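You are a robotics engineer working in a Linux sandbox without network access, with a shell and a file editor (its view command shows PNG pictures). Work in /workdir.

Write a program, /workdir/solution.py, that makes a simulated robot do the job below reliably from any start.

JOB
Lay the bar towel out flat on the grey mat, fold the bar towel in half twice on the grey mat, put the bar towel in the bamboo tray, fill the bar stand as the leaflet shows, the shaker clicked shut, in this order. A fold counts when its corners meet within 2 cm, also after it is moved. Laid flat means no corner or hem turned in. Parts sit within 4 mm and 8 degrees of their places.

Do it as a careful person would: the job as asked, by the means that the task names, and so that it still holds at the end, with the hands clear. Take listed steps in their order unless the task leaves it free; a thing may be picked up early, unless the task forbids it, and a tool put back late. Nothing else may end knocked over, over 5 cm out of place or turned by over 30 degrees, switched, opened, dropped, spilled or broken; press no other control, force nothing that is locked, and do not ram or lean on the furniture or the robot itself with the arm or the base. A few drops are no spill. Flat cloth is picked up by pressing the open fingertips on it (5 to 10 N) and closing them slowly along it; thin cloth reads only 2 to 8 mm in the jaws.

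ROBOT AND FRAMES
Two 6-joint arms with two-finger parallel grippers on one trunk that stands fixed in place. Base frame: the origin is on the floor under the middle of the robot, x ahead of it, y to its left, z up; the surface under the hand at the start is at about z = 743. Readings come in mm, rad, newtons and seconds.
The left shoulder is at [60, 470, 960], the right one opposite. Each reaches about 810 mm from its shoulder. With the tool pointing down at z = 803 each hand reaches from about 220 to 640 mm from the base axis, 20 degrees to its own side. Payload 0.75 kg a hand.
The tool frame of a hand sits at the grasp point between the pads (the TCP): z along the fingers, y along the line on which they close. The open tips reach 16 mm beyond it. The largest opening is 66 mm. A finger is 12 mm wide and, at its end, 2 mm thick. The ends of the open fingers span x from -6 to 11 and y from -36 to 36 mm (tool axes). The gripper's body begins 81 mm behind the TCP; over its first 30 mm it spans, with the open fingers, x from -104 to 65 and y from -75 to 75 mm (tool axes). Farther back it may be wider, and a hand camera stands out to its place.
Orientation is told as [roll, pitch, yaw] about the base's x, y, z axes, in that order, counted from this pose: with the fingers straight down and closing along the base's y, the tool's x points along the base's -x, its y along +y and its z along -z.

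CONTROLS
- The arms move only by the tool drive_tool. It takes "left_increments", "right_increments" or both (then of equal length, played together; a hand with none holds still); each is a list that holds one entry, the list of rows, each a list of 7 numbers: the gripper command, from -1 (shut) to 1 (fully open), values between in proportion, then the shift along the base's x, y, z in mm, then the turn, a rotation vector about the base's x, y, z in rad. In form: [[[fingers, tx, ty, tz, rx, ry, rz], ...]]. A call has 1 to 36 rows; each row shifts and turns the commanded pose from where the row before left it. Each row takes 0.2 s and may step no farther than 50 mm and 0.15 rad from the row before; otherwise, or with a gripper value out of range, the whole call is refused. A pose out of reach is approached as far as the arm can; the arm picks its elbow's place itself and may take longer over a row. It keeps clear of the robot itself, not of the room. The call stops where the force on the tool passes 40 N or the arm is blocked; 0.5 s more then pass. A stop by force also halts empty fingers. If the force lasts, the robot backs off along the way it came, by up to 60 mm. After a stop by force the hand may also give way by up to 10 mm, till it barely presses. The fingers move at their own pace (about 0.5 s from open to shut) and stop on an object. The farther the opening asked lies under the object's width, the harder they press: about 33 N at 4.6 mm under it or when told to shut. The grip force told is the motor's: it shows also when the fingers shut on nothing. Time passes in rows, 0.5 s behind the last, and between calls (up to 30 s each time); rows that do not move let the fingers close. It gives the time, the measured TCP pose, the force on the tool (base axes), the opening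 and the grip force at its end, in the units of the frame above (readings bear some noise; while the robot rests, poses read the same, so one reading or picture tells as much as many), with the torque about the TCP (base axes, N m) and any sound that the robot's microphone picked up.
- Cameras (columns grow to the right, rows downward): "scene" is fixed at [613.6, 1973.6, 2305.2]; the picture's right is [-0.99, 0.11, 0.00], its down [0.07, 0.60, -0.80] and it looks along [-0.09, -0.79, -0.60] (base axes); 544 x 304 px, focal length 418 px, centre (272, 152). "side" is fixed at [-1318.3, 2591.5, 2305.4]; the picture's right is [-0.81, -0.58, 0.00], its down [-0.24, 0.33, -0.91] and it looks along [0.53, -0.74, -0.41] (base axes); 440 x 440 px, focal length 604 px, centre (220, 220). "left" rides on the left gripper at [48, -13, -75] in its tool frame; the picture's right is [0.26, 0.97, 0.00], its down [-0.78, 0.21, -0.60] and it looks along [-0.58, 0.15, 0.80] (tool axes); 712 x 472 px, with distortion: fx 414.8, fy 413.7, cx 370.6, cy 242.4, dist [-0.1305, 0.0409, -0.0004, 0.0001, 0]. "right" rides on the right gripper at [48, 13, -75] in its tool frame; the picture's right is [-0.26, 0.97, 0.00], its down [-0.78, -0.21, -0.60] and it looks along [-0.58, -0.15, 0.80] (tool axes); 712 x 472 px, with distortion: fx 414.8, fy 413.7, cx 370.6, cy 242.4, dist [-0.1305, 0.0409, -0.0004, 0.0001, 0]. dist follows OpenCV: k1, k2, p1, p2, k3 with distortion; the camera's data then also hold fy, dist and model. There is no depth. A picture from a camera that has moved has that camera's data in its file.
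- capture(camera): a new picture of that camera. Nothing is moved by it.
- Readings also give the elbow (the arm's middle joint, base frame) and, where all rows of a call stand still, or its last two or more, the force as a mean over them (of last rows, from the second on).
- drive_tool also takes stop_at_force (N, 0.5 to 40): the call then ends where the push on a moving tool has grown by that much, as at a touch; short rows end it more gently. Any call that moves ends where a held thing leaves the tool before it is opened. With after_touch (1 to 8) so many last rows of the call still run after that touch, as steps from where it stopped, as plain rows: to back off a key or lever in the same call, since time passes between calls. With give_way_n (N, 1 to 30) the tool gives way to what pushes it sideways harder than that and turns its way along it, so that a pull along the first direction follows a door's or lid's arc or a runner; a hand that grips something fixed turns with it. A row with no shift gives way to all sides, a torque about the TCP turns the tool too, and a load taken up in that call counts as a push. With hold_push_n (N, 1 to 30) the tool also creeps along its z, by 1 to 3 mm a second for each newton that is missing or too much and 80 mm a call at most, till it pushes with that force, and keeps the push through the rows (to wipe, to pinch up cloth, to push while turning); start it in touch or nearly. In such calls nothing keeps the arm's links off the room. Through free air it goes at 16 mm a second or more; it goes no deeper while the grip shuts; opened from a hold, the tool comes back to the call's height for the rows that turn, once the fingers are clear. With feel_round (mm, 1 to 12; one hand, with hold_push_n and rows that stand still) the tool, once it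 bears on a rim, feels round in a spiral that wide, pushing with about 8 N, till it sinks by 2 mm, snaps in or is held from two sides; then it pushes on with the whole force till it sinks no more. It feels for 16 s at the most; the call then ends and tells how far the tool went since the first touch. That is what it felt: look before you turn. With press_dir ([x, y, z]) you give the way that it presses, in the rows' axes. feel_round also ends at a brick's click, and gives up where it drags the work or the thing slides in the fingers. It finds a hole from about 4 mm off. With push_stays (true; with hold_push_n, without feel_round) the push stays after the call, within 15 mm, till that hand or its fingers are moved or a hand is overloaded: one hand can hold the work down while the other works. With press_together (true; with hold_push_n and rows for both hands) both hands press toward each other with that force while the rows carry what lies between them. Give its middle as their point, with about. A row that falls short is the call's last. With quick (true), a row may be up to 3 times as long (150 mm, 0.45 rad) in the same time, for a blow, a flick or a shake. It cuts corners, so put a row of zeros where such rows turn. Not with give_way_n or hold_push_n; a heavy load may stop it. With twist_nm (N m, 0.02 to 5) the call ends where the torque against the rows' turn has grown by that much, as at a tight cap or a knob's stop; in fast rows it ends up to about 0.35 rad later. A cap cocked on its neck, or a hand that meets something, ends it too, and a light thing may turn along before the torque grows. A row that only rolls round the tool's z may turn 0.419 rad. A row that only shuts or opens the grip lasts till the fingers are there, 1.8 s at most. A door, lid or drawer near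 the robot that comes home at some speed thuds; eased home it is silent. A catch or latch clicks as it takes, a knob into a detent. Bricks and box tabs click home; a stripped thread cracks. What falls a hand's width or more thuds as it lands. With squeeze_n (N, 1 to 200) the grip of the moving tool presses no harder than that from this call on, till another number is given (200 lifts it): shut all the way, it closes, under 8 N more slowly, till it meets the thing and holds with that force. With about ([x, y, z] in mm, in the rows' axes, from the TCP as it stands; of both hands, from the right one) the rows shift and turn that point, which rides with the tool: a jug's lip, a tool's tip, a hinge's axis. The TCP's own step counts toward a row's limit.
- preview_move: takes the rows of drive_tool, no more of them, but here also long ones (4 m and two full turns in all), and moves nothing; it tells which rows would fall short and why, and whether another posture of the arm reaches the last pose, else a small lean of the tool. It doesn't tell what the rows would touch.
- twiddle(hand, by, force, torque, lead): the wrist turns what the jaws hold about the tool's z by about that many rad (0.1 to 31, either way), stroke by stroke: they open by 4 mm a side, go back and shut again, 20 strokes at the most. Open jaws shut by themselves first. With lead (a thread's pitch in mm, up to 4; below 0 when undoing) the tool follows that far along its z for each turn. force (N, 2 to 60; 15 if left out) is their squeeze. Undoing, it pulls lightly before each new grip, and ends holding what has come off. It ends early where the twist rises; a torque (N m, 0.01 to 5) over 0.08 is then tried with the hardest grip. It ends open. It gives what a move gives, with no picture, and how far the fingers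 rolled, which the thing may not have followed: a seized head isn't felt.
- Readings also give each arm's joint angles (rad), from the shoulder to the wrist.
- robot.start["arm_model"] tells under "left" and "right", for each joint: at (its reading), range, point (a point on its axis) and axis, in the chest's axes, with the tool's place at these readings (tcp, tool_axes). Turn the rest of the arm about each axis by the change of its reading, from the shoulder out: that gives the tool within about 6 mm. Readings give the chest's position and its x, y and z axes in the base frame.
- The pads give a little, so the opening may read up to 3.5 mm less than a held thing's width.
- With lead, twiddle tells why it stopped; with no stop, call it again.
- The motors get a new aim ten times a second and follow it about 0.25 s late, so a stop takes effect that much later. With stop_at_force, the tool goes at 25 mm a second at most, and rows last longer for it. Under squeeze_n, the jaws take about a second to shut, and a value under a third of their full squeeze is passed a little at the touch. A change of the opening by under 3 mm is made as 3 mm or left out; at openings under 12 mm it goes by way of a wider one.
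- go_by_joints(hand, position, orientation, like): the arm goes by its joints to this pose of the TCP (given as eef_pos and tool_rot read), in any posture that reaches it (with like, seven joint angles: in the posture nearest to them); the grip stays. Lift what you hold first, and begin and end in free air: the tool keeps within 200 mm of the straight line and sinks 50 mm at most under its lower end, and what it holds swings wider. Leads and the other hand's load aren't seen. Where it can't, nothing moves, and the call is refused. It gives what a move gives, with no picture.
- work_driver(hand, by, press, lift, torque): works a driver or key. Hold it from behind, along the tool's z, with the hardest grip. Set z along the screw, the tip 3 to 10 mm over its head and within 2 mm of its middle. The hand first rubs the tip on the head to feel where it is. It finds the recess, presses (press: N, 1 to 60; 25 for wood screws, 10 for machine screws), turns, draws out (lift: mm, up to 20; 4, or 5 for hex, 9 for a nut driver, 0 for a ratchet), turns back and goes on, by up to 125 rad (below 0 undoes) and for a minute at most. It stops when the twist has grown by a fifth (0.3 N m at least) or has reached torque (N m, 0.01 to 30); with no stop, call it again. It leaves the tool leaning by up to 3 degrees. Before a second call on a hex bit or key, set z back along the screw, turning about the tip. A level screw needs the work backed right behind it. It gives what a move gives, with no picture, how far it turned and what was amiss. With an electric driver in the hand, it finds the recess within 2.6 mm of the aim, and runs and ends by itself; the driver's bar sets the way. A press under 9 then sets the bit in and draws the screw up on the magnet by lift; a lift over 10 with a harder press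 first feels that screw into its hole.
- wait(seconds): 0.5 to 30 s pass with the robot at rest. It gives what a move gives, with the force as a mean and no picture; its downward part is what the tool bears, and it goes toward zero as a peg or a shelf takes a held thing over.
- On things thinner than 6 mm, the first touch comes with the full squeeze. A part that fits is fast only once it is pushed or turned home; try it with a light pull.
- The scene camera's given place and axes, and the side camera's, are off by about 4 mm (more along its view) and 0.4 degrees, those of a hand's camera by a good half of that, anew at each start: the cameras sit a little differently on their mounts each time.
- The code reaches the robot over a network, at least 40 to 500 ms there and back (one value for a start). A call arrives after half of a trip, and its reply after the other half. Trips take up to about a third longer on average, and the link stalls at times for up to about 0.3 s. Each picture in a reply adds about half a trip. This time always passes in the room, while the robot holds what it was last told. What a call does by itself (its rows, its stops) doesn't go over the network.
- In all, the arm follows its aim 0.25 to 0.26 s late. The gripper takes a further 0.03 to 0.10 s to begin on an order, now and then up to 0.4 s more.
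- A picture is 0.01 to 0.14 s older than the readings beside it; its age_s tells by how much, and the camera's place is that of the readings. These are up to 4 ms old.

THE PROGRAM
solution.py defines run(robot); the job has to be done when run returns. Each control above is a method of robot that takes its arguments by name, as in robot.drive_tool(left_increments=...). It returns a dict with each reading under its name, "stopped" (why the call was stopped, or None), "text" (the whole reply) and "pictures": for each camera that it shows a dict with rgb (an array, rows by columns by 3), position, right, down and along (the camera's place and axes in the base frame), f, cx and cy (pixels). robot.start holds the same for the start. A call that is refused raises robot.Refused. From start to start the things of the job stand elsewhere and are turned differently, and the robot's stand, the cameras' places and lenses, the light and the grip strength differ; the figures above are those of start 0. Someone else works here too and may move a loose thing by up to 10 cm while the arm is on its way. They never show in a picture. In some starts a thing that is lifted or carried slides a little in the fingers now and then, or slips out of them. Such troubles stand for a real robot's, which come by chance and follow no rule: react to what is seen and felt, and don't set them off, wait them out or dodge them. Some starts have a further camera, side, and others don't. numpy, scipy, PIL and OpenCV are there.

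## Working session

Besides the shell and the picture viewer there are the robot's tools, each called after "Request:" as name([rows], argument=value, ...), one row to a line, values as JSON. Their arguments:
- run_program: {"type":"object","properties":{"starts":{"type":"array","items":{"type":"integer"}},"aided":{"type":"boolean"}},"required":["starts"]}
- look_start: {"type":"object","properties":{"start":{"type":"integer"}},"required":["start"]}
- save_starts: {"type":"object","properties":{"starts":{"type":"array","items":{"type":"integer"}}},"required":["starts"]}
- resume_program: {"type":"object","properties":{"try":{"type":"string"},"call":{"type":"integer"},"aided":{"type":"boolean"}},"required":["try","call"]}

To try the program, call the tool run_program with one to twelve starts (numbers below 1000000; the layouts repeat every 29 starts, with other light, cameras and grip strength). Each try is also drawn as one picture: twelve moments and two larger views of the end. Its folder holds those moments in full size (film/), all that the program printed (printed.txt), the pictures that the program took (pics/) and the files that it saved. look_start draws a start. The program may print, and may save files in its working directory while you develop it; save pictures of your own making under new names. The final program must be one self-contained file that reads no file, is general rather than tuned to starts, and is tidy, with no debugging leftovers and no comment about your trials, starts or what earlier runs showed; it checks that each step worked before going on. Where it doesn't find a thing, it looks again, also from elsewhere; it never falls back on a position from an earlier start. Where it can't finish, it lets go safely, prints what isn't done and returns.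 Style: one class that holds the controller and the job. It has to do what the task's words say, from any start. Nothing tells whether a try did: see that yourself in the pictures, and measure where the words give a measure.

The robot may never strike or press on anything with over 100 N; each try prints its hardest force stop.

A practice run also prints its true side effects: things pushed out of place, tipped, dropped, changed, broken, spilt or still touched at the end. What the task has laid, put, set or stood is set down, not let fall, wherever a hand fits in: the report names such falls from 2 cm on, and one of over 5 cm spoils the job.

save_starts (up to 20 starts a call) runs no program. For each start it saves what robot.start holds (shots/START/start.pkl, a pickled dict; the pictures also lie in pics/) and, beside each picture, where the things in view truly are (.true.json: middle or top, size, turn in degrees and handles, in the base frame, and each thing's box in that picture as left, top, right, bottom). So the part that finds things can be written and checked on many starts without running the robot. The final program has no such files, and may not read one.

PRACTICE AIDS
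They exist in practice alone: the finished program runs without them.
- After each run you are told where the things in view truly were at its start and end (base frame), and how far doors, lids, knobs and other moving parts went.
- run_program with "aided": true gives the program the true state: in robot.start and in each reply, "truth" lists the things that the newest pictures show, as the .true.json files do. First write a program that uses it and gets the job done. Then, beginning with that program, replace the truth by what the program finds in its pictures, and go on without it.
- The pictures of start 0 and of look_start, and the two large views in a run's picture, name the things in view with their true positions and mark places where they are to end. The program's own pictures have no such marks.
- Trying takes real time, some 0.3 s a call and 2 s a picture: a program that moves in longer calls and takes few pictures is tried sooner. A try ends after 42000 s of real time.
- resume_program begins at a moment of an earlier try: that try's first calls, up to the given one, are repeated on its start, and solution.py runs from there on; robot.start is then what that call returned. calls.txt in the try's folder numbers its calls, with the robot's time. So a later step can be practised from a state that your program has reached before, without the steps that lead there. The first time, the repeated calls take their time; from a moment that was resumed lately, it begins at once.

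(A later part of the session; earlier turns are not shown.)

```bash
cd /workdir && cat src/40_towel.py src/90_main.py; cat solution.py; cat dev/rig.py
```

```text
    # ------------------------------------------------------------------ handling cloth

    def ground(self, point):
        """Height of cloth that lies at a place."""
        return CLOTH_Z if (np.abs(point - self.mat)[:2] < MAT_HALF + 10).all() else TABLE_Z + 1

    def first_clear(self, hand, choices, rises):
        """The first of several lists of poses that is in reach, also some way up and down, and has room."""
        best, most, shape = None, -np.inf, hand_shape(FULL_OPENING)
        for poses in choices:
            if all(self.reach(hand, raised(pose, rise)) is not None for pose in poses for rise in rises):
                room = min(self.room(placed(pose, shape)) for pose in poses)
                if room > 12:
                    return poses
                if room > most + 1:
                    best, most = poses, room
        if most < 0:
            raise Trouble(f"the {hand} hand cannot get at the towel")
        return best

    def touch_pose(self, hand, point, heading):
        """Both fingertips level at a point, closing across heading or nearly so."""
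        choices = sorted((2 * abs(skew) + 0.7 * abs(lean) + 0.8 * back, heading + skew + np.pi * back, lean)
                         for skew in np.linspace(-0.6, 0.6, 7) for lean in np.linspace(-0.5, 0.7, 25) for back in (0, 1))
        return self.first_clear(hand, ([(point - attitude(way, lean) @ lowest_tip(lean), attitude(way, lean))]
                                       for _, way, lean in choices), (-10, 70))[0]

    def pair(self, middle, half, roll=0.0):
        """Poses that face each other with the fingertips on either side of a point, tipped as far as need be."""
        poses = {}
        for hand in HANDS:
            axis = unit([-SIDE[hand], -np.clip((middle[2] - CLOTH_Z - 20) / 40, 0, 2), 0])
            rotations = [turn(tilt * axis) @ turn([0, -roll, 0]) @ attitude(-SIDE[hand] * np.pi / 2, 0.1)
                         for tilt in sorted(np.arange(-0.4, 1.5, 0.05), key=abs)]
            tip = middle + [0, SIDE[hand] * half, 0]
            poses[hand] = self.first_clear(hand, [[(tip - rotation @ TIP, rotation)] for rotation in rotations], (-5, 12))[0]
        return poses

    def span(self):
        return norm(self.tip("left") - self.tip("right"))

    def check_hold(self, hands):
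        for hand in hands:
            if self.gap(hand) < CLOTH_GAP:
                raise Trouble(f"the towel is not in the {hand} hand")

    def come_down(self, goals, opening):
        """Bring the fingertips from above to just over the cloth."""
        self.opening.update({hand: opening for hand in goals})
        self.swing({hand: raised(pose, 70) for hand, pose in goals.items()})
        for rise in (14, 4):
            self.glide({hand: [raised(pose, rise)] for hand, pose in goals.items()}, 30)

    def rise(self, hands, height):
        count = int(height / 20) + 1
        self.drive(dict.fromkeys(hands, np.tile([0, 0, height / count, 0, 0, 0], (count, 1))))

    def close_on_cloth(self, steps, openings):
        """Press the fingertips down, close them slowly along the cloth and lift it a little."""
        if self.drive(steps, dict.fromkeys(steps, openings), **pressing(6.5)):
            self.set_fingers(steps, 0, 3)
        self.rise(steps, 30)
        self.say('pinch', {h: self.gap(h) for h in steps})  #DBG
        self.check_hold(steps)

    def pinch(self, goals, opening=PLEAT):
        """Gather a pleat of the uppermost layer."""
        self.come_down(goals, opening)
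        ramp = np.r_[[opening] * 4, np.arange(opening - 10, 2, -10), 0, 0]
        self.close_on_cloth(dict.fromkeys(goals, np.zeros((len(ramp), 6))), ramp)

    def take_edges(self, edges, thickness, bite):
        """Take all layers at an edge (a point and the way in): one finger holds them down, the other scrapes them up."""
        ramp = np.r_[[bite + 11] * 6, np.arange(bite + 4, 5, -7), 0, 0]
        paths = {}
        for hand, (edge, inward) in edges.items():
            along = np.cross(inward, UP)
            heading = bearing(along * (along @ (edge - self.shoulder(hand))))
            paths[hand] = self.first_clear(hand, (
                [edge_pose(edge + bite * inward, inward, attitude(heading, lean), thickness, opening) for opening in ramp]
                for lean in sorted(np.linspace(-0.4, 0.7, 23), key=abs)), (-10, 70))
        self.come_down({hand: poses[0] for hand, poses in paths.items()}, ramp[0])
        self.close_on_cloth({hand: increments(poses) for hand, poses in paths.items()}, ramp[1:])

    def carry(self, stations, step=30.0):
        """Lead the hands that hold the towel through a list of poses by hand."""
        stopped = self.glide({hand: [poses[hand] for poses in stations] for hand in stations[0]}, step)
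        self.check_hold(stations[0])
        if stopped:
            raise Trouble("the hands were stopped while they carried the towel")

    def tauten(self, middle, half):
        """Lift the towel to a place and part the hands, but not against taut cloth. Tells half of their distance."""
        self.carry([self.pair(middle, min(self.span() / 2, half) - 12)])
        stopped = self.glide({hand: [pose] for hand, pose in self.pair(middle, half).items()}, stop_at_force=18)
        self.check_hold(HANDS)
        self.say('taut', self.span(), 2 * half, bool(stopped), self.force('left'), self.force('right'))  #DBG
        return min(half, self.span() / 2 + (0 if stopped else 4))

    def let_go(self, hands):
        self.set_fingers(hands, FULL_OPENING, 3)
        self.rise(hands, 60)

    def withdraw(self, hands, way):
        """Open the fingers a little and draw them off a hem."""
        rows = np.r_[[[0, 0, 2, 0, 0, 0]] * 2, [[*np.divide(way, 8), 0, 0, 0]] * 8]
        self.drive(dict.fromkeys(hands, rows), dict.fromkeys(hands, 16))
        self.rise(hands, 50)

    def give_up_hold(self):
        """Lower the towel onto the mat if a hand still has it, let go, and bring both hands to rest."""
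        holding = [hand for hand in HANDS if self.opening[hand] == 0 and self.gap(hand) >= CLOTH_GAP]
        for hand in sorted(HANDS, key=lambda hand: hand in holding):
            if hand in holding and self.tip(hand)[2] > CLOTH_Z + 30:
                poses = self.pair(self.towel_place() + 15 * UP, 125 if len(holding) == 2 else 60)
                self.swing({each: raised(poses[each], max(self.tip(hand)[2] - CLOTH_Z, 100) / 3) for each in holding})
                self.glide({each: [poses[each]] for each in holding})
            self.let_go([hand])
            self.swing({hand: self.resting_pose(hand)})

    # ------------------------------------------------------------------ spreading the towel

    def corner_pose(self, hand, corner, by_hem):
        """Where to pinch a corner: by a pleat along its long hem, or across its tip."""
        if by_hem:
            way, point = corner["long"], corner["point"] + HEM_INSET * corner["long"] + (PLEAT / 2 + STUB) * corner["short"]
        else:
            way, point = corner["inward"], corner["point"] + PINCH_DEPTH * corner["inward"]
        return self.touch_pose(hand, at_height(point, self.ground(point)), bearing(way))

    def take_corners(self, corners, by_hem=True):
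        """Pinch corners, and note how much of the long hem each grip uses up."""
        self.say('corners', {h: (c['point'] - self.mat, round(c['score'], 2)) for h, c in corners.items()})  #DBG
        by_hem = {hand: by_hem and corner["score"] > FLAT_CORNER for hand, corner in corners.items()}
        self.inset.update({hand: HEM_INSET if by_hem[hand] else 1.4 * PINCH_DEPTH for hand in corners})
        self.pinch({hand: self.corner_pose(hand, corner, by_hem[hand]) for hand, corner in corners.items()},
                   PLEAT if any(by_hem.values()) else FULL_OPENING)

    def take_any_corner(self, view):
        """Pick the towel up where its outline looks most like one of its corners. Tells the hand."""
        hands = HANDS if view["middle"][1] > self.mat[1] + 120 else HANDS[::-1]
        middle = {"point": view["middle"], "inward": compass(self.outward(hands[0], view["middle"])), "score": -1}
        for corner in sorted(view["corners"], key=lambda c: self.dice.uniform(0, 0.2) - c["score"]) + [middle]:
            for hand in hands:
                try:
                    self.corner_pose(hand, corner, False)
                except Trouble:
                    continue
                self.swing({OTHER[hand]: self.resting_pose(OTHER[hand])})
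                self.take_corners({hand: corner}, False)
                return hand
        raise Trouble("the towel is out of reach")

    def trail(self, hand, twist):
        """Let the towel hang from one hand, then draw it over the mat so that its far end lies stretched out."""
        x, first = self.towel_place()[0] - 35, -SIDE[hand] * 90
        last = self.mat[1] + 180 if hand == "left" else 0.4 * self.mat[1] - 280
        low = max(840, 1130 - 0.8 * abs(last - first))
        self.swing({OTHER[hand]: self.resting_pose(OTHER[hand])})
        position = self.pose(hand)[0]
        rotation = attitude(SIDE[hand] * (twist - np.pi / 2))
        self.swing({hand: self.aloft(hand, [min(position[0], 540), position[1], 1130], rotation)})
        self.check_hold([hand])
        self.carry([{hand: self.aloft(hand, [x, first, 1190], rotation)}], 45)
        self.carry([{hand: self.aloft(hand, point, rotation)} for point in np.linspace([x, first, 1150], [x, last, low], 3)])

    def hold_diagonal(self, holder):
        """Trail the towel until its far end is a flat corner opposite the held one, and pinch that too.

        Tells the hand that has the new corner, and whether its long hem runs away from the robot (1) or toward it (-1).
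        """
        for attempt, twist in enumerate((0.1, -0.2, 0.4, 0.1, 0.1)):
            self.trail(holder, twist)
            hand, held = OTHER[holder], self.tip(holder)
            view = self.see_towel(self.look_at(hand, at_height(held + [0, SIDE[hand] * 290, 0], CLOTH_Z), -SIDE[hand] * 1.4))
            if not view["corners"]:
                raise Trouble("the towel's far end is not to be seen")
            end = max(view["corners"], key=lambda c: SIDE[hand] * c["point"][1] + 25 * c["score"])
            along = self.stripe_direction(view, end["point"], 120)
            self.say('end len', norm(end["point"] - held), 'score', end['score'], 'stripes', along); self.tw()  #DBG
            if norm(end["point"] - held) < 1.55 * norm(TOWEL_HALF):
                self.take_corners({hand: end}, False)
                middle = (held + self.tip(hand)) / 2
                self.carry([{holder: self.aloft(holder, at_height(middle + [0, SIDE[holder] * 130, 0], 790)),
                             hand: self.aloft(hand, at_height(middle + [0, SIDE[hand] * 140, 0], 820))}])
                self.let_go([holder])
                holder = hand
            elif end["score"] > FLAT_CORNER or attempt >= 3:
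                self.take_corners({hand: end})
                slant = np.cross(end["long"], end["short"])[2] if end["score"] > FLAT_CORNER else along[0] * along[1]
                return hand, 1 if slant * SIDE[holder] > 0 else -1
        raise Trouble("no two opposite corners of the towel were found")

    def hold_long_hem(self, keeper, way):
        """Lay the towel down doubled along its diagonal; one hand then changes over to the upper flap's corner."""
        place = self.towel_place() - [0, 22, 0]
        half = self.tauten(place + 310 * UP, 186)
        wipes = ((70, 240), (-50, 120), (-130, 110), (-140, 280), (-140, 230), (20, 70), (120, 16))
        self.carry([self.pair(place + [-way * x, 0, z], half) for x, z in wipes])
        hand = OTHER[keeper]
        self.let_go([hand])
        held = at_height(self.tip(keeper), CLOTH_Z)
        view = self.see_towel(self.look_at(hand, held + [way * 150, SIDE[hand] * 270, 0], -SIDE[hand] * 1.3, 400))

        def merit(corner):
            hem = held - corner["point"]
            return corner["score"] + unit(hem) @ corner["long"] - abs(norm(hem) - 2 * TOWEL_HALF[1] + 20) / 100

        self.say('flap', keeper, way, np.array([merit(c) for c in view["corners"]])); self.tw(); self.mark('W')  #DBG
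        if max(map(merit, view["corners"]), default=0) < 0.2:
            raise Trouble("the corner of the towel's upper flap is hidden")
        self.take_corners({hand: max(view["corners"], key=merit)})

    def towel_place(self):
        """Where the flat towel's middle belongs: on the mat, toward where the arms reach best and away from the bar."""
        return at_height(self.mat + [np.clip(430 - self.mat[0], -15, 10), -18, 0], CLOTH_Z)

    def lay_out(self):
        """Let the towel hang from a long hem and draw it onto the mat, toward the robot."""
        left, right = (self.inset[hand] for hand in HANDS)
        place = self.towel_place() + [0, (right - left) / 2, 0]
        half = self.tauten(place + [40, 0, 320], TOWEL_HALF[1] - (left + right) / 2)
        stations = ((170, 305, 0, 0), (160, 268, 0, 0), (50, 165, 1, 0.1), (-45, 80, 3, 0.2), (-105, 30, 4, 0.15), (-131, 6, 4, 0.1))
        self.carry([self.pair(place + [x, 0, z], half + stretch, roll) for x, z, stretch, roll in stations], 22)
        self.say('down', self.span(), self.tip('left') - place, self.tip('right') - place, self.force('left'), self.force('right'))  #DBG
        self.let_go(HANDS)

    def take_hem(self, towel):
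        """Take the laid towel by a long hem: by its very edge if that lies flat, as such a grip leaves no pleat."""
        hems = []
        for way in (1, -1):
            hems.append({hand: self.inspect_corner(hand, towel, way) for hand in HANDS})
            self.say('hem', way, {h: (c['point'] - self.mat, round(c['score'], 2)) for h, c in hems[-1].items()})  #DBG
            if min(corner["score"] for corner in hems[-1].values()) > FLAT_CORNER:
                try:
                    self.take_edges({hand: (corner["point"] + HEM_INSET * corner["long"], corner["short"])
                                     for hand, corner in hems[-1].items()}, 2.0, 20.0)
                    self.inset = dict.fromkeys(HANDS, HEM_INSET)
                    return
                except Trouble:
                    self.let_go(HANDS)
        self.take_corners(max(hems, key=lambda hem: sum(corner["score"] for corner in hem.values())))

    def spread_towel(self):
        """Lay the towel out flat on the mat. Tells how it lies."""
        self.hold_long_hem(*self.hold_diagonal(self.take_any_corner(self.find_towel())))
        self.lay_out()
        for _ in range(5):
            towel = self.survey_mat()
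            self.mark('laid')  #DBG
            if self.lies_as(towel, 2 * TOWEL_HALF, 7):
                return towel
            if towel["size"][1] < 1.6 * TOWEL_HALF[1]:
                break
            self.take_hem(towel)
            self.lay_out()
        raise Trouble("the towel does not lie flat")

    # ------------------------------------------------------------------ folding

    def fold_lengthwise(self, towel):
        """Lift the flat towel by both ends of its middle line, so that its halves fall together, and lay it down."""
        half, along = TOWEL_HALF[1] - 18, towel["axes"][:, 1]
        self.pinch({hand: self.touch_pose(hand, towel["middle"] + SIDE[hand] * half * along, bearing(-SIDE[hand] * along))
                    for hand in HANDS}, PLEAT)
        place = self.towel_place()
        self.carry([self.pair(place + [x, 0, z], half) for x, z in ((0, 170), (60, 135), (-10, 60), (-70, 20), (-100, 6))], 20)
        self.let_go(HANDS)

    def rolled(self, tip, roll, yaw=0.0):
        """The right hand, closing along y, with its fingers swung to the left by roll, or more if it takes more."""
        rotations = (turn(yaw * UP) @ turn([roll + more, 0, 0]) @ attitude(0.0, lean)
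                     for more in np.arange(0.0, 1.5, 0.05) for lean in (0.0, 0.1, 0.2))
        return self.first_clear("right", ([(tip - rotation @ TIP, rotation)] for rotation in rotations), (-8, 10))[0]

    @staticmethod
    def end_corners(view, side):
        """The far and the near corner at the folded towel's left (side 1) or right end."""
        if len(view["corners"]) < 2:
            raise Trouble("the folded towel's end is not to be seen")
        corners = [max(view["corners"], key=lambda c: c["point"] @ [way, side, 0])["point"] for way in (1, -1)]
        return on_level(view, project(view, corners), CLOTH_Z + 4)

    def lead_edge(self, stations, yaw=0.0, step=20.0):
        self.carry([{"right": self.rolled(np.asarray(tip, float), roll, yaw)} for tip, roll in stations], step)

    def fold_across(self, towel):
        """Take the strip by its right end, draw it well into that hand's reach, and turn the end over onto the other."""
        far, near = self.end_corners(towel["views"][1], -1)
        self.take_edges({"right": (far - 56 * unit(far - near), towel["axes"][:, 1])}, 6.5, BITE)
        start = at_height([self.tip("right")[0], self.mat[1] - 10 - 2 * TOWEL_HALF[1] + BITE, 0], CLOTH_Z + 45)
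        self.lead_edge([(at_height(self.tip("right"), CLOTH_Z + 40), EDGE_ROLL), (start, EDGE_ROLL)])
        far, near = self.end_corners(self.see_towel(self.look_at("left", self.mat + [-50, -20, 0], -np.pi / 2, 380)), 1)
        self.say('left end', far - self.mat, near - self.mat); self.tw()  #DBG
        end = far - 56 * unit(far - near) - [2, BITE + 4, 0]
        self.swing({"left": self.resting_pose("left")})
        arc = ((0.12, 90), (0.35, 120), (0.6, 110), (0.85, 65), (0.97, 30), (1, 14))
        self.lead_edge([(at_height(start + part * (end - start), CLOTH_Z + z), EDGE_ROLL - 0.8 * part) for part, z in arc])
        self.say('flipped', self.tip('right') - end, self.pose('right')[1][:, 2] * 100)  #DBG
        self.withdraw(["right"], [0, 60, 0])

    def draw_into_tray(self, towel):
        """Take the folded towel by its back and draw it over the rim, so low that its layers stay together."""
        tray, yaw = self.find_tray()
        inward = compass(yaw - np.pi / 2)
        self.take_edges({"right": (self.end_corners(towel["views"][1], -1).mean(0), towel["axes"][:, 1])}, 14.0, 28.0)
        end = tray + 80 * inward
        tips = (at_height(self.tip("right") - [0, 10, 0], TRAY_RIM_Z + 22), at_height(tray - 90 * inward, TRAY_RIM_Z + 22),
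                end - 20 * inward + 23 * UP, end + 6 * UP)
        self.lead_edge([(tip, -0.3) for tip in tips], yaw, 15)
        self.drive({"right": np.tile([0, -3, 1, 0, 0, 0], (4, 1))}, {"right": [12, 20, 28, 36]})
        self.rise(["right"], 60)


def run(robot):
    Bartender(robot).work()
import sys; sys.path.insert(0,'/workdir/dev')
from ex import *
def main(b):
    b.calibrate(); b.say(b.survey_bar()); b.mark('cal')
    for k in range(3):
        try: t=b.spread_towel(); break
        except Trouble as e: b.say('Trouble:',e); b.give_up_hold()
    b.mark('flat')
    b.fold_lengthwise(t); t=b.survey_mat(); b.mark('f1')
    b.fold_across(t); t=b.survey_mat(); b.mark('f2')
    b.draw_into_tray(t); tray,yaw=b.find_tray(); b.say(tray-b.mat); t=b.survey_tray(tray)
run=go(main)
import os
os.environ['OMP_NUM_THREADS']='1'; os.environ['OPENBLAS_NUM_THREADS']='1'
import sys,pickle,time,traceback,re,glob
from job import *
cv2.setNumThreads(1)
np.set_printoptions(precision=1,suppress=True,linewidth=220)
def mine(b,p): return (np.array(p,float)-b.truth['grey mat']['top'])@turn(-b.mat_yaw*UP)+b.mat
class Tap:
    def __init__(s,robot,rig): s._r=robot; s._g=rig; s.start=robot.start; s.Refused=robot.Refused
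    def __getattr__(s,n):
        def f(**k):
            t=time.time(); o=getattr(s._r,n)(**k); g=s._g; g.n+=1
            if n!='capture': pickle.dump((g.n,n,k,{a:b for a,b in o.items() if a not in('truth','pictures','text')}),open('calls.pkl','ab'))
            if o.get('truth'): g.truth.update({x['name']:x for x in o['truth']})
            if n!='capture' and 'time' in o:
                hs=[h for h in HANDS if h+'_increments' in k]
                snd=[l for l in o['text'].split('\n') if re.search('sound|heard|click|thud|short|felt|feel',l)]
                print(g.n,n,{a:b for a,b in k.items() if 'incr' not in a},'t',o['time'],'real',round(time.time()-t),*[(h[0],len(k[h+'_increments'][0]),o[h+'_eef_pos'],o[h+'_contact_force'],o[h+'_finger_gap']) for h in hs],o['stopped'] or '',snd or '',file=g.calls,flush=True)
            return o
        return f
class Rig(Bartender):
    def __init__(s,robot,state=None):
        s.n=0; s.truth={x['name']:x for x in robot.start.get('truth',[])}
        s.out=open('out.txt','w'); s.calls=open('moves.txt','w'); os.makedirs('v',exist_ok=True)
        s.start_no=int(re.search(r'start(\d+)',os.getcwd()).group(1))
        if state:
            s.__dict__.update(pickle.load(open(state,'rb'))); s.robot=Tap(robot,s); s.now=robot.start if 'left_eef_pos' in robot.start else s.now
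        else: super().__init__(Tap(robot,s))
        pickle.dump((s.n,'start',{},{a:b for a,b in s.now.items() if a not in('truth','pictures','text')}),open('calls.pkl','wb'))
    def say(s,*a): print(f'[{s.n}]',*[np.round(x,2) if isinstance(x,float) else x for x in a],file=s.out,flush=True)
    def state(s): return {k:v for k,v in s.__dict__.items() if k not in('robot','out','calls')}
    def mark(s,name):
        pickle.dump(s.state(),open(f'state_{s.n}_{name}.pkl','wb')); s.say('MARK',name,'t',s.now.get('time'))
    def look(s,hand):
        v=super().look(hand); w={k:x for k,x in v.items() if k!='rgb'}; w['png']=cv2.imencode('.jpg',v['rgb'][...,::-1],[1,97,cv2.IMWRITE_JPEG_SAMPLING_FACTOR,cv2.IMWRITE_JPEG_SAMPLING_FACTOR_444])[1]; w['truth']=dict(s.truth)
        pickle.dump(w,open(f'v/{s.n:04d}_{hand}.pkl','wb')); v['n']=s.n; return v
    def corners(s): return mine(s,s.truth['bar towel']['own_corners'])
    def tw(s):
        t=s.truth.get('bar towel')
        if t: s.say('   TRUE',np.round(s.corners()-s.mat).astype(int).tolist(),t['lies_open'],t['top_z'],{k:v for k,v in t.items() if k not in('name','centre','corners','own_corners','lies_open','top_z','box')} or '')
def loadv(f):
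    v=pickle.load(open(f,'rb')); v['rgb']=cv2.imdecode(v['png'],1)[...,::-1].copy(); v['file']=f; v['n']=int(os.path.basename(f)[:4]); return v
class Off(Bartender):
    def __init__(s,f):
        if os.path.isdir(f): f=sorted(glob.glob(f+'/state_*.pkl'),key=os.path.getmtime)[-1]
        s.__dict__.update(pickle.load(open(f,'rb')))
    def say(s,*a): print(*a)
    def tw(s): pass
    def mark(s,n): pass
def _tr(s,name): return [t for n,t in s.truth.items() if n.endswith(name)][0]
def _foot(s,name):
    t=_tr(s,name); return mine(s,t['centre'])-PROFILES[name][-1,0]/2*UP
def _off(s,name,foot):
    try: return foot-_foot(s,name)
    except Exception: return ''
for c in (Rig,Off): c.tr=_tr; c.foot=_foot; c.off=_off
def calls(d):
    f=open(d+'/calls.pkl','rb'); o=[]
    while True:
        try: o.append(pickle.load(f))
        except EOFError: return o
```

```bash
cd /workdir && cat dev/ex.py | head -140; for s in 5 8 13; do echo == $s; cut -c1-200 runs/046_start$s/out.txt; done
```

```text
from rig import *
def go(main,state=None):
    def run(robot):
        b=Rig(robot,state(robot) if callable(state) else state)
        try: main(b)
        except Exception: b.say(traceback.format_exc()[-700:])
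        b.mark('end')
    return run
def st(run,name):
    def f(robot):
        s=int(re.search(r'start(\d+)',os.getcwd()).group(1))
        return sorted(glob.glob(f'/workdir/runs/{run}_start{s}/state_*_{name}.pkl'))[-1]
    return f
def overview(b,hands=HANDS):
    g={}
    for h in hands:
        R=attitude(-SIDE[h]*1.57,0.0)
        p=b.mat+[-70,SIDE[h]*310,340]
        while b.reach(h,(p,R)) is None: p=p+[0,SIDE[h]*8,-3]
        g[h]=(p,R)
    b.opening={h:66 for h in HANDS}
    b.swing(g)
    vs=[b.see_towel(b.look(h)) for h in hands]; b.tw(); return vs
def tc(b): return b.corners()
def down(b,h,p,heading=None):
    heading=b.outward(h,p) if heading is None else heading
    q,R=b.touch_pose(h,at_height(p,744),heading)
    b.swing({h:(q+60*UP,R)}); b.glide({h:[(q+4*UP,R)]},25)
def hold(b,h,p,n=14):
    b.opening[h]=40; down(b,h,p); b.drive({h:np.zeros((4,6))},hold_push_n=n,press_dir=[0,0,-1],push_stays=True)
def wipe(b,h,p,q,n=2,w=0):
    b.opening[h]=w; down(b,h,p); b.drive({h:np.zeros((3,6))},hold_push_n=n,press_dir=[0,0,-1])
    e,R=b.touch_pose(h,at_height(q,b.tip(h)[2]),b.outward(h,q))
    b.glide({h:[(e,R)]},15,hold_push_n=n,press_dir=[0,0,-1]); b.say('wiped',b.tip(h)-q,b.force(h)); b.shift([h],50*UP)
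def spread(b,hands,w,n=4):
    ramp=np.r_[[0]*4,np.arange(8,w,8),w,w]
    b.drive({h:np.zeros((len(ramp),6)) for h in hands},{h:ramp for h in hands},hold_push_n=n,press_dir=[0,0,-1])
def closeups(b,idx):
    cs=tc(b)
    for h,i in idx: b.look_at(h,cs[i],b.outward(h,cs[i]),200)
def runno(): return int(re.search(r'runs/(\d+)',os.getcwd()).group(1))
def sv(b,n):
    views,pts=b.survey_mat(); m,a,s=rectangle(pts); b.say('RECT',n,m-b.mat,bearing(a[:,0]),s,len(pts)); b.mark(n); return views,m,a,s
def peek(b,h,target,heading,d=300):
    v=b.look_at(h,target,heading,d); b.tw(); return v
def edge_pinch(b,h,edge,inward,bite=36,w=50,roll=0.05,push=8,layers=2):
    side=np.sign(inward[1]); heading=bearing(inward)-side*np.pi/2
    point=at_height(edge+(bite-w/2)*inward,744.5)
    p,R=b.touch_pose(h,point,heading); T=turn(roll*np.cross(inward,UP))
    b.come_down({h:(point+T@(p-point),T@R)},w)
    ramp=np.r_[[w]*4,np.arange(w-8,2,-8),0,0]
    rows=np.outer(-np.diff(ramp,prepend=w)/2,np.r_[inward,0,0,0])
    if b.drive({h:rows},{h:ramp},hold_push_n=push,press_dir=[0,0,-1]): b.say('resend'); b.set_fingers([h],0,3)
    b.say('edge',b.gap(h),b.tip(h)-edge)
def tipped(b,h,tip,rot):
    axis=np.cross(compass(b.outward(h,tip)),UP)*[1,0.0,1]
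    for t in np.arange(0,1.2,0.04):
        R=turn(t*unit(axis))@rot; p=tip-R@TIP
        if b.reach(h,(p+10*UP,R)) is not None and b.reach(h,(p,R)) is not None: return p,R
def flip(b,m,a,end=148):
    p,rot=b.pose('right')
    def at(y,z): return {'right':tipped(b,'right',at_height(m+y*a[:,1],744+z),rot)}
    b.carry([at(-140,30),at(-110,70),at(-50,100),at(20,100),at(90,70),at(end-8,25),at(end,8)],20); b.look('right'); b.look('left'); b.tw()
def both_pinch(b,h,edge,inward,ell=22,w=50,stub=8,roll=0.025,push=7,follow=0.0):
    side=np.sign(inward[1]); heading=bearing(inward)-side*np.pi/2; ax=np.cross(inward,UP)
    def pose(c,r,z=745.5):
        point=at_height(edge+c*inward,z); p,R=b.touch_pose(h,point,heading); T=turn(r*ax); return point+T@(p-point),T@R
    b.come_down({h:pose(ell-w/2,-0.1,748)},w)
    back=stub+w-ell
    b.drive({h:np.outer([0]*4+[back/5]*5+[0],np.r_[inward,0,0,0])},hold_push_n=3,press_dir=[0,0,-1]); b.look(h)
    b.say('back',b.tip(h)-edge)
    b.glide({h:[pose(stub+w/2,roll,747)]}); b.look(h); b.say('level',b.tip(h)-edge,b.pose(h)[1][2,1]*100)
    ramp=np.r_[[w]*4,np.arange(w-8,2,-8),0,0]
    rows=np.outer(-np.diff(ramp,prepend=w)/2*follow,np.r_[inward,0,0,0])
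    if b.drive({h:rows},{h:ramp},hold_push_n=push,press_dir=[0,0,-1]): b.say('resend'); b.set_fingers([h],0,3)
    b.say('both',b.gap(h),b.tip(h)-edge,b.pose(h)[1][2,1]*100)
def ep2(b,h,edge,inward,bite=56,w=66,dh=6.5,push=7,most=0.35,zb=743):
    """inner finger stays, outer finger scrapes along the mat"""
    best=None
    for side in (1,-1):
        heading=bearing(inward)-side*np.pi/2
        if best is None or np.cos(heading-b.outward(h,edge))>best[0]: best=np.cos(heading-b.outward(h,edge)),heading
    heading=best[1]; ax=np.cross(inward,UP)
    def pose(g,lean,dz=0):
        r=np.arcsin(min(dh/max(g,1),np.sin(most))); R=turn(-r*ax*-1)@attitude(heading,lean)
        if R[:,2]@inward<0: R=turn(-r*ax)@attitude(heading,lean)
        point=at_height(edge+(bite-g/2*np.cos(r))*inward,zb+g/2*np.sin(r)+dz)
        return point-R@(TIP+[min(5,25*lean),0,0]),R
    for lean in np.arange(0,0.8,0.05):
        if all(b.reach(h,pose(g,lean,dz)) is not None for g,dz in ((w,70),(w,-8),(8,-8),(8,20))): break
    b.come_down({h:pose(w,lean)},w)
    b.drive({h:np.zeros((4,6))},hold_push_n=push,press_dir=[0,0,-1]); b.say('touch',lean,b.tip(h)-edge,b.pose(h)[1][2,1]*100); b.look(h)
    ramp=np.r_[w,np.arange(w-7,8,-7),0,0]
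    ps=[pose(max(g,10),lean) for g in np.r_[w,ramp]]
    rows=np.array([np.r_[q[0]-p[0],turn_vector(q[1]@p[1].T)] for p,q in zip(ps,ps[1:])])
    if b.drive({h:rows},{h:ramp},hold_push_n=push,press_dir=[0,0,-1]): b.say('resend'); b.set_fingers([h],0,3)
    b.say('edge',b.gap(h),b.tip(h)-edge,b.pose(h)[1][2,1]*100)
def rolled(b,h,tip,rho,yaw=0.0):
    for r in np.arange(rho,0.9,0.05):
        for lean in (0,0.1,0.2,0.3):
            R=turn(yaw*UP)@turn([r,0,0])@attitude(0,lean); p=tip-R@TIP
            if b.reach(h,(p+[0,4,10],R)) is not None and b.reach(h,(p,R)) is not None: return p,R
def flip2(b,m,a,bite,off,rho=-0.6):
    x=m[0]+off; y0=b.tip('right')[1]; D=m[1]+187-(b.mat[1]+5)
    def at(y,z,r): return {'right':rolled(b,'right',np.array([x,y,744+z]),r)}
    b.carry([at(y0,35,0.35),at(y0-D+10,45,0.35)],20)
    v=b.see_towel(b.look_at('left',b.mat+[-50,0,0],-1.57,380)); b.tw()
    cs=[max(v['corners'],key=lambda c:c['point']@[s,1,0])['point'] for s in (1,-1)]; b.say('left end',cs)
    x=cs[0][0]-(67-off); e=(cs[0][1]+cs[1][1])/2-bite; y1=b.tip('right')[1]
    b.swing({'left':(np.array([480,300,900]),attitude(-2.0,0.4))})
    b.carry([at(y1+f*(e-y1),z,0.35+f*(rho-0.35)) for f,z in ((0.12,90),(0.35,120),(0.6,110),(0.85,65),(0.97,30),(1,16))],20)
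    b.say('flipped',b.tip('right')-[x,e,744],b.pose('right')[1][:,2]*100); b.look('right'); b.look('left'); b.tw()
def unroll(b,pts,w0=16,push=4,dh=2.5):
    def pose(h,w):
        R=turn([0,dh/w,0])@attitude(-SIDE[h]*np.pi/2,0.0)
        return at_height(pts[h]+[w0/2-w/2,0,0],CLOTH_Z+1+dh/2)-R@TIP,R
    b.come_down({h:pose(h,w0) for h in HANDS},w0)
    b.drive(dict.fromkeys(HANDS,np.zeros((4,6))),**pressing(push))
    ramp=np.r_[np.linspace(w0,66,9),66,66]
    b.drive({h:increments([pose(h,w) for w in ramp]) for h in HANDS},dict.fromkeys(HANDS,ramp[1:]),**pressing(push)); b.look('left'); b.look('right')
    b.rise(HANDS,50)
def edge2(b,pts,bites,way=1,push=7,dh=2.0,out=8):
    """pts: points on the hem; way=1: far hem"""
    leans={h:np.arccos(-b.touch_pose(h,pts[h],-SIDE[h]*np.pi/2)[1][2,2]) for h in HANDS}
    def pose(h,w):
        w=max(w,10)
        R=turn([0,way*dh/w,0])@attitude(-SIDE[h]*np.pi/2,leans[h])
        return at_height(pts[h]+[way*(w/2-bites[h]),0,0],MAT_Z+dh/2)-R@lowest_tip(leans[h]),R
    ramp={h:np.r_[[bites[h]+out]*5,np.linspace(bites[h]+out,0,6),0,0] for h in HANDS}
    b.come_down({h:pose(h,ramp[h][0]) for h in HANDS},max(bites.values())+out)
    if b.drive({h:increments([pose(h,w) for w in ramp[h]]) for h in HANDS},{h:ramp[h][1:] for h in HANDS},**pressing(push)): b.set_fingers(HANDS,0,3)
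    b.rise(HANDS,30); b.say('edge2',[b.gap(h) for h in HANDS]); b.look('left'); b.look('right')
== 5
[62] bar {'stand': 99, 'tin': 91, 'dome': 93, 'cap': 76, 'jigger': 89, 'bottle': 86, 'muddler': 84}
[62] []
[62] MARK cal t 82.1
[67] corners {'right': (array([  85.8, -371.6,    1. ]), np.float64(-0.35))}
[72] pinch {'right': 3.3}
[78] end len 229.59 score 0.74 stripes [0.8 0.6 0. ]
[78]    TRUE [[-33, -191, 2], [-87, -46, 1], [-127, -148, 1], [-36, -283, 10]] 0.18 865.0 
[78] corners {'left': (array([-87. , -47.6,   1. ]), np.float64(0.74))}
[83] pinch {'left': 2.4}
[92] end len 343.23 score 0.45 stripes [0.6 0.8 0. ]
[92]    TRUE [[-27, 161, 4], [-40, 196, 192], [-52, 46, 19], [-50, -67, 1]] 0.33 935.0 
[92] corners {'right': (array([ -56.1, -113.5,    1. ]), np.float64(0.45))}
[98] pinch {'right': 3.0}
[107] end len 332.53 score 0.32 stripes [0.6 0.8 0. ]
[107]    TRUE [[-8, -46, 17], [-83, 61, 7], [-54, -54, 1], [-44, -253, 70]] 0.35 835.0 
[107] corners {'left': (array([-81.7,  63.2,   1. ]), np.float64(0.32))}
[112] pinch {'left': 11.1}
[121] end len 338.96 score -0.84 stripes [0.8 0.7 0. ]
[121]    TRUE [[-58, 186, 8], [-52, 191, 200], [-44, 44, 1], [-58, -113, 10]] 0.3 943.0 
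[121] corners {'right': (array([ -55.8, -109.3,    1. ]), np.float64(-0.84))}
[126] pinch {'right': 2.1}
[135] end len 316.61 score 0.05 stripes [0.9 0.4 0. ]
[135]    TRUE [[-61, 13, 19], [2, 43, 5], [-68, -123, 1], [-41, -290, 90]] 0.3 849.0 
[135] corners {'left': (array([ 2.3, 43.9,  1. ]), np.float64(0.05))}
[140] pinch {'left': 2.1}
[143] Trouble: no two opposite corners of the towel were found
[156] corners {'right': (array([-79. ,   5.7,   1. ]), np.float64(0.31))}
[161] pinch {'right': 6.0}
[167] end len 312.4 score -0.57 stripes [0.5 0.9 0. ]
[167]    TRUE [[-44, -283, 95], [-51, -289, 47], [-53, -89, 1], [-4, -2, 1]] 0.26 847.0 
[167] corners {'left': (array([-63.9,  45. ,   1. ]), np.float64(-0.57))}
[172] pinch {'left': 2.7}
[181] end len 248.61 score -0.14 stripes [-0.9  0.3  0. ]
[181]    TRUE [[-95, 3, 1], [-90, 40, 1], [-17, 186, 72], [-34, 210, 124]] 0.18 940.0 
[181] corners {'right': (array([-93.5,   8.2,   1. ]), np.float64(-0.14))}
[186] pinch {'right': 2.4}
[195] end len 336.89 score -0.78 stripes [0.1 1.  0. ]
[195]    TRUE [[-66, -291, 92], [-49, -265, 79], [-124, 62, 19], [10, 3, 5]] 0.34 851.0 
[195] corners {'left': (array([-125.8,   57.7,    1. ]), np.float64(-0.78))}
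[200] pinch {'left': 1.8}
[209] end len 335.32 score -0.21 stripes [-0.8  0.5  0. ]
[209]    TRUE [[-23, -111, 2], [-93, 56, 1], [-50, 201, 177], [-36, 107, 1]] 0.24 945.0 
[209] corners {'right': (array([ -15.3, -109.1,    1. ]), np.float64(-0.21))}
[214] pinch {'right': 2.1}
[223] end len 415.34 score 0.28 stripes [0.9 0.3 0. ]
[223]    TRUE [[-59, -292, 107], [-26, -90, 1], [-75, 148, 17], [-129, 10, 2]] 0.36 851.0 
[223] corners {'left': (array([-77. , 148.1,   1. ]), np.float64(0.28))}
[229] pinch {'left': 2.4}
[231] taut 370.44 372 False [-6.7  5.6 -5.1] [6.7 3.2 2.8]
[236] flap left -1 [ 0.8 -3.4 -2.6]
[236]    TRUE [[135, -263, 4], [-49, -101, 1], [110, 175, 23], [-51, 29, 5]] 0.41 791.0 
[236] MARK W t 481.4
[236] corners {'right': (array([ -50.3, -100.1,    1. ]), np.float64(0.46))}
[241] pinch {'right': 3.3}
[243] taut 306.57 318.2 False [-7.2  2.2 -4.8] [8.6 7.5 4.5]
[244] down 314.98 [-124.9  155.9    8.4] [-121.7 -159.1    7.6] [ 0.9 -7.3  1.6] [ 1.   1.9 10.6]
[249] RECT [-113.   -75.7    1. ] 0.54 [148.3 354.4] 30194 [-29.  -16.9 122.3  79.1]
[249]    TRUE [[51, -215, 7], [-128, -188, 3], [-150, 148, 15], [-57, -80, 1]] 0.34 775.0 
[249] MARK laid t 518.5
[253] hem 1 {'left': (array([-139.2,  141.2,    1. ]), np.float64(-0.79)), 'right': (array([  55.6, -205.4,    1. ]), np.float64(-0.67))}
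[257] hem -1 {'left': (array([-141.4,  141.8,    1. ]), np.float64(-0.74)), 'right': (array([-150.7, -192.1,    1. ]), np.float64(-0.32))}
[257] corners {'left': (array([-141.4,  141.8,    1. ]), np.float64(-0.74)), 'right': (array([-150.7, -192.1,    1. ]), np.float64(-0.32))}
[262] pinch {'left': 1.8, 'right': 3.6}
[264] taut 285.73 286.4 False [-3.5  1.2 -1.2] [7.9 5.7 3.6]
[265] down 289.36 [-128.5  145.3    3.5] [-124.6 -144.     6.5] [ 0.1 -1.7  2. ] [ 3.3 -0.1  6. ]
[270] RECT [-101.3  -56.1    1. ] 0.18 [113.3 321.1] 24778 [ 30.1 -12.7  28.9  50. ]
[270]    TRUE [[-18, -187, 7], [-98, -191, 7], [-122, 142, 3], [-27, -70, 8]] 0.29 784.0 
[270] MARK laid t 558.1
[274] hem 1 {'left': (array([-122.5,  131. ,    1. ]), np.float64(-0.83)), 'right': (array([   1.8, -198.2,    1. ]), np.float64(-0.79))}
[278] hem -1 {'left': (array([-124.5,  130.1,    1. ]), np.float64(-0.8)), 'right': (array([-16.7, -58.8,   1. ]), np.float64(0.33))}
[278] corners {'left': (array([-124.5,  130.1,    1. ]), np.float64(-0.8)), 'right': (array([-16.7, -58.8,   1. ]), np.float64(0.33))}
[283] pinch {'left': 3.3, 'right': 2.7}
[285] taut 282.28 286.4 True [ 3.2 -3.6  3.2] [-2.2 -2.1 -1.3]
[286] Trouble: the towel is not in the right hand
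[299] corners {'left': (array([129.3, 166.1,   1. ]), np.float64(-0.15))}
[304] pinch {'left': 3.6}
[310] end len 243.29 score -0.02 stripes [-0.1  1.   0. ]
[310]    TRUE [[-35, 155, 55], [-48, 159, 147], [-53, 68, 9], [-94, 37, 1]] 0.26 943.0 
[310] corners {'right': (array([17.6, 22.9,  1. ]), np.float64(-0.02))}
[315] pinch {'right': 3.3}
[324] end len 282.74 score -0.89 stripes [-0.  1.  0.]
[324]    TRUE [[-81, -8, 1], [-56, 13, 1], [-64, -268, 41], [-59, -210, 4]] 0.28 848.0 
[324] corners {'left': (array([-107.3,    4.1,    1. ]), np.float64(-0.89))}
[329] pinch {'left': 9.3}
[338] end len 257.48 score -0.23 stripes [0.7 0.8 0. ]
[338]    TRUE [[-66, 190, 127], [-59, 213, 159], [-34, 35, 1], [-57, 110, 7]] 0.2 979.0 
[338] corners {'right': (array([-39.3,  -9.4,   1. ]), np.float64(-0.23))}
[343] pinch {'right': 3.6}
[352] end len 287.18 score -0.45 stripes [0.4 0.9 0. ]
[352]    TRUE [[-73, 23, 26], [2, 11, 27], [-40, -225, 72], [-37, -191, 7]] 0.31 852.0 
[352] corners {'left': (array([-65.8,  18.2,   1. ]), np.float64(-0.45))}
[357] pinch {'left': 3.3}
[366] end len 269.62 score -0.15 stripes [0.4 0.9 0. ]
[366]    TRUE [[-27, 230, 186], [-34, 178, 23], [-61, -29, 4], [-39, 121, 15]] 0.21 950.0 
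[366] corners {'right': (array([-54.5, -24.8,   1. ]), np.float64(-0.15))}
[371] pinch {'right': 9.0}
[374] Trouble: no two opposite corners of the towel were found
[382] MARK flat t 793.7
[382] Traceback (most recent call last):
  File "/workdir/dev/ex.py", line 5, in run
    try: main(b)
         ~~~~^^^
  File "solution.py", line 9, in main
    b.fold_lengthwise(t); t=b.survey_mat(); b.mark('f1')
                      ^
UnboundLocalError: cannot access local variable 't' where it is not associated with a value

[382] MARK end t 793.7
== 8
[62] bar {'stand': 88, 'tin': 75, 'dome': 85, 'cap': 86, 'jigger': 92, 'bottle': 76, 'muddler': 80}
[62] []
[62] MARK cal t 84.9
[67] corners {'right': (array([ 234.3, -372.1,    1. ]), np.float64(-0.28))}
[72] pinch {'right': 6.7}
[78] end len 230.35 score 0.43 stripes [0.7 0.7 0. ]
[78]    TRUE [[-99, -101, 4], [-57, -291, 28], [-31, -288, 12], [-43, -40, 4]] 0.21 866.0 
[78] corners {'left': (array([-43.5, -39.5,   1. ]), np.float64(0.43))}
[83] pinch {'left': 2.9}
[92] end len 345.49 score 0.35 stripes [0.8 0.6 0. ]
[92]    TRUE [[-50, 90, 2], [-87, -108, 1], [-41, 152, 1], [-36, 208, 199]] 0.32 946.0 
[92] corners {'right': (array([ -83.4, -110.4,    1. ]), np.float64(0.35))}
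[97] pinch {'right': 7.0}
[106] end len 384.06 score 0.14 stripes [0.8 0.6 0. ]
[106]    TRUE [[-84, -115, 4], [-55, -276, 113], [-64, 1, 1], [35, 98, 1]] 0.42 867.0 
[112] end len 386.74 score 0.21 stripes [0.8 0.6 0. ]
[112]    TRUE [[-47, -114, 2], [-48, -271, 108], [-60, -13, 1], [24, 113, 1]] 0.35 860.0 
[112] corners {'left': (array([ 27.4, 115. ,   1. ]), np.float64(0.21))}
[117] pinch {'left': 1.9}
[119] taut 367.82 372 False [ 7.8 -7.2  4.2] [6.6 3.6 3. ]
[124] flap left -1 [-0.6 -0.9 -3.5 -0.8]
[124]    TRUE [[-66, -110, 1], [124, -252, -2], [-67, 34, 1], [114, 171, 34]] 0.51 794.0 
[124] MARK W t 245.2
[124] Trouble: the corner of the towel's upper flap is hidden
[135] corners {'right': (array([-65.7,  31.1,   1. ]), np.float64(0.69))}
[140] pinch {'right': 2.6}
[146] end len 314.49 score -0.01 stripes [-0.1  1.   0. ]
[146]    TRUE [[-84, -82, 21], [-63, 46, 1], [-36, -282, 83], [-126, -73, 30]] 0.3 838.0 
[146] corners {'left': (array([-68. ,  47.7,   1. ]), np.float64(-0.01))}
[151] pinch {'left': 3.5}
[160] end len 370.87 score -0.41 stripes [0.5 0.8 0. ]
[160]    TRUE [[-58, 156, 3], [-38, 210, 193], [-44, 52, 3], [-70, -141, 1]] 0.3 953.0 
[166] end len 283.63 score -0.23 stripes [0.2 1.  0. ]
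[166]    TRUE [[-45, 135, 7], [-59, 203, 190], [-26, 42, 1], [17, -42, 3]] 0.24 950.0 
[166] corners {'right': (array([-32.2, -39.5,   1. ]), np.float64(-0.23))}
[171] pinch {'right': 9.9}
[180] end len 290.14 score -0.31 stripes [0.2 1.  0. ]
[180]    TRUE [[-66, 30, 1], [-32, 16, 1], [-75, -285, 19], [-45, -229, 0]] 0.27 843.0 
[180] corners {'left': (array([-100. ,   13.8,    1. ]), np.float64(-0.31))}
[185] pinch {'left': 4.8}
[194] end len 283.15 score 0.06 stripes [0.9 0.4 0. ]
[194]    TRUE [[-44, 188, 176], [-25, 217, 53], [-43, -51, 17], [-10, 85, 1]] 0.19 950.0 
[194] corners {'right': (array([-34.3, -42.1,   1. ]), np.float64(0.06))}
[199] pinch {'right': 1.9}
[202] Trouble: no two opposite corners of the towel were found
[217] corners {'right': (array([  -0.4, -112.8,    1. ]), np.float64(-0.87))}
[222] pinch {'right': 2.6}
[228] end len 417.3 score 0.12 stripes [-0.3  0.9  0. ]
[228]    TRUE [[-51, 148, 1], [-31, -1, 1], [-47, -290, 88], [24, -70, 1]] 0.35 841.0 
[234] end len 420.81 score 0.06 stripes [-0.5  0.9  0. ]
[234]    TRUE [[-85, 152, 1], [-7, -15, 19], [-41, -287, 84], [-10, -62, 1]] 0.31 836.0 
[240] end len 425.95 score 0.17 stripes [-0.5  0.9  0. ]
[240]    TRUE [[-49, 161, 1], [1, 7, 8], [-62, -285, 90], [-1, -79, 1]] 0.36 841.0 
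[246] end len 421.46 score -0.31 stripes [-0.5  0.9  0. ]
[246]    TRUE [[-81, 160, 1], [-23, -9, 1], [-47, -285, 85], [-12, -63, 1]] 0.31 837.0 
[246] corners {'left': (array([-83.5, 159. ,   1. ]), np.float64(-0.31))}
[251] pinch {'left': 2.9}
[253] taut 370.49 372 False [ 6.4 -7.8  4.1] [4.9 3.2 1.1]
[258] flap left 1 [ 0.3 -1.2]
[258]    TRUE [[-129, 173, 40], [39, 65, 3], [-131, -262, 3], [42, -107, 1]] 0.45 790.0 
[258] MARK W t 549.8
[258] corners {'right': (array([ 57.2, -95.8,   1. ]), np.float64(-0.17))}
[263] pinch {'right': 4.2}
[265] taut 276.85 286.4 False [-6.3  3.2 -4.4] [7.7 8.6 5.4]
[266] down 287.08 [-124.9  145.2    3.1] [-124.2 -141.9    5.5] [ 1.3 -5.3  2.4] [2.2 5.4 2.6]
[271] RECT [-54.7 -26.2   1. ] 0.0 [205.2 324. ] 63806 [ 1.6 -4.4 47.6 22.6]
[271]    TRUE [[-104, 144, 29], [37, 150, 4], [44, -219, 1], [-131, -189, 22]] 0.65 776.0 
[271] MARK laid t 583.4
[275] hem 1 {'left': (array([ 37.4, 147.8,   1. ]), np.float64(0.75)), 'right': (array([  41.7, -222.2,    1. ]), np.float64(0.25))}
[279] hem -1 {'left': (array([-103.8,  136.1,    1. ]), np.float64(-1.13)), 'right': (array([-135.6, -187.1,    1. ]), np.float64(-0.67))}
[279] corners {'left': (array([ 37.4, 147.8,   1. ]), np.float64(0.75)), 'right': (array([  41.7, -222.2,    1. ]), np.float64(0.25))}
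[284] pinch {'left': 2.6, 'right': 2.9}
[286] taut 317.42 318.2 False [ 6.7 -4.2  2.3] [-7.6 -5.6 -5.2]
[287] down 318.48 [-126.9  160.3    4.3] [-123.2 -158.1    8.7] [ 0.3 -1.3  1.7] [1.8 1.2 2.3]
[292] RECT [-32.7  20.3   1. ] 0.0 [236.5 312.5] 70102 [  3.  62.   1. -36.]
[292]    TRUE [[82, 183, 1], [-125, 171, 4], [-139, -185, 10], [5, -109, 1]] 0.71 778.0 
[292] MARK laid t 621.1
[296] hem 1 {'left': (array([ 80.1, 181.8,   1. ]), np.float64(0.52)), 'right': (array([  27.7, -131.4,    1. ]), np.float64(-0.25))}
[300] hem -1 {'left': (array([-156.7,  170.3,    1. ]), np.float64(0.13)), 'right': (array([-139.9, -183.6,    1. ]), np.float64(-0.41))}
[300] corners {'left': (array([ 80.1, 181.8,   1. ]), np.float64(0.52)), 'right': (array([  27.7, -131.4,    1. ]), np.float64(-0.25))}
[305] pinch {'left': 3.2, 'right': 2.9}
[307] Trouble: the towel is not in the left hand
[315] MARK flat t 668.8
[315] Traceback (most recent call last):
  File "/workdir/dev/ex.py", line 5, in run
    try: main(b)
         ~~~~^^^
  File "solution.py", line 9, in main
    b.fold_lengthwise(t); t=b.survey_mat(); b.mark('f1')
                      ^
UnboundLocalError: cannot access local variable 't' where it is not associated with a value

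[315] MARK end t 668.8
== 13
[62] bar {'stand': 81, 'tin': 72, 'dome': 86, 'cap': 71, 'jigger': 26, 'bottle': 88, 'muddler': 76}
[70] bar {'stand': 71, 'tin': 67, 'dome': 81, 'cap': 79, 'jigger': 86, 'bottle': 87, 'muddler': 66}
[70] []
[70] MARK cal t 130.8
[75] corners {'right': (array([  99.5, -401.8,    1. ]), np.float64(0.55))}
[80] pinch {'right': 3.2}
[86] end len 375.01 score 0.73 stripes [-0.8  0.6  0. ]
[86]    TRUE [[-101, -59, 1], [-34, 74, 3], [-64, -123, 17], [-42, -315, 97]] 0.44 841.0 
[86] corners {'left': (array([-35. ,  75.9,   1. ]), np.float64(0.73))}
[91] pinch {'left': 2.3}
[93] taut 370.26 372 False [ 7.6 -5.   3.8] [6.1 5.1 2.2]
[98] flap left 1 [ 1.6 -0.9]
[98]    TRUE [[52, 32, 1], [-119, 150, 1], [68, -129, 1], [-169, -252, -1]] 0.55 776.0 
[98] MARK W t 222.3
[98] corners {'right': (array([  67.7, -126.7,    1. ]), np.float64(0.76))}
[103] pinch {'right': 2.3}
[105] taut 348.07 350.0 False [-6.7  3.6 -3.8] [8.1 5.3 3.9]
[106] down 351.88 [-126.4  175.3    4. ] [-128.  -176.6    4.3] [-0.8  3.1  4. ] [1.5 0.5 1.7]
[111] RECT [-36.3 -20.    1. ] -0.01 [241.6 372.9] 90083 [4.6 2.1 1.2 0. ]
[111]    TRUE [[85, 164, 1], [-124, 165, 9], [-127, -208, 4], [80, -210, 2]] 0.89 752.0 
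[111] MARK laid t 251.1
[115] hem 1 {'left': (array([ 83.1, 164.9,   1. ]), np.float64(0.48)), 'right': (array([  81.1, -208.7,    1. ]), np.float64(0.47))}
[120] pinch {'left': 1.9, 'right': 2.7}
[122] taut 347.21 350.0 False [ 8.6 -6.7  4.7] [-3.4 -1.7 -1.6]
[123] down 352.6 [-127.9  177.     5.4] [-125.9 -175.6    1.6] [-1.8  3.   2.1] [ 3.1 -2.   7. ]
[128] RECT [ -2.6 -20.    1. ] 0.0 [275.2 372.5] 102510 [6.1 1.2 2.8 4.3]
[128]    TRUE [[-141, 168, 1], [133, 166, 1], [137, -210, 1], [-142, -207, 1]] 1.0 750.0 
[128] MARK laid t 289.9
[128] MARK flat t 289.9
[135] pinch {'left': 2.3, 'right': 2.3}
[141] RECT [-51.5 -21.7   1. ] 0.0 [132.8 369.7] 49049 [5.7 3.6 0.6 4.2]
[141]    TRUE [[7, 168, 1], [9, 165, 2], [11, -211, 2], [4, -209, 1]] 0.51 757.0 
[141] MARK f1 t 317.4
[146] pinch {'right': 7.8}
[149] left end [10.7 -1.9  5. ] [-118.9    0.9    5. ]
[149]    TRUE [[11, -4, 1], [13, -8, 2], [-1, -371, 50], [-8, -370, 49]] 0.48 804.0 
[151] flipped [-1.4  3.6 13.8] [ 20.4 -18.3 -96.2]
[156] RECT [-55.8 -96.3   1. ] 0.01 [137.7 185.7] 25591 [5.5 1.1 7.6 4.6]
[156]    TRUE [[11, -4, 1], [13, -7, 2], [8, -2, 10], [4, -8, 10]] 0.25 763.0 
[156] MARK f2 t 355.0
[158] tray 0.6507378 [ 392.4 -386.5  746. ] 0.03
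[163] pinch {'right': 2.1}
[168] tray 0.7568331 [ 394.5 -388.4  746. ] 0.03
[168] [ -61.4 -409.6    3. ]
[172] RECT [ -72.4 -396.3    1. ] 0.12 [137.5 186.6] 25672 [2.9 5.6 3.8 5.7]
[172]    TRUE [[-17, -296, 4], [-16, -298, 6], [-28, -296, 14], [-16, -328, 10]] 0.26 770.0 
[172] MARK end t 402.2
```

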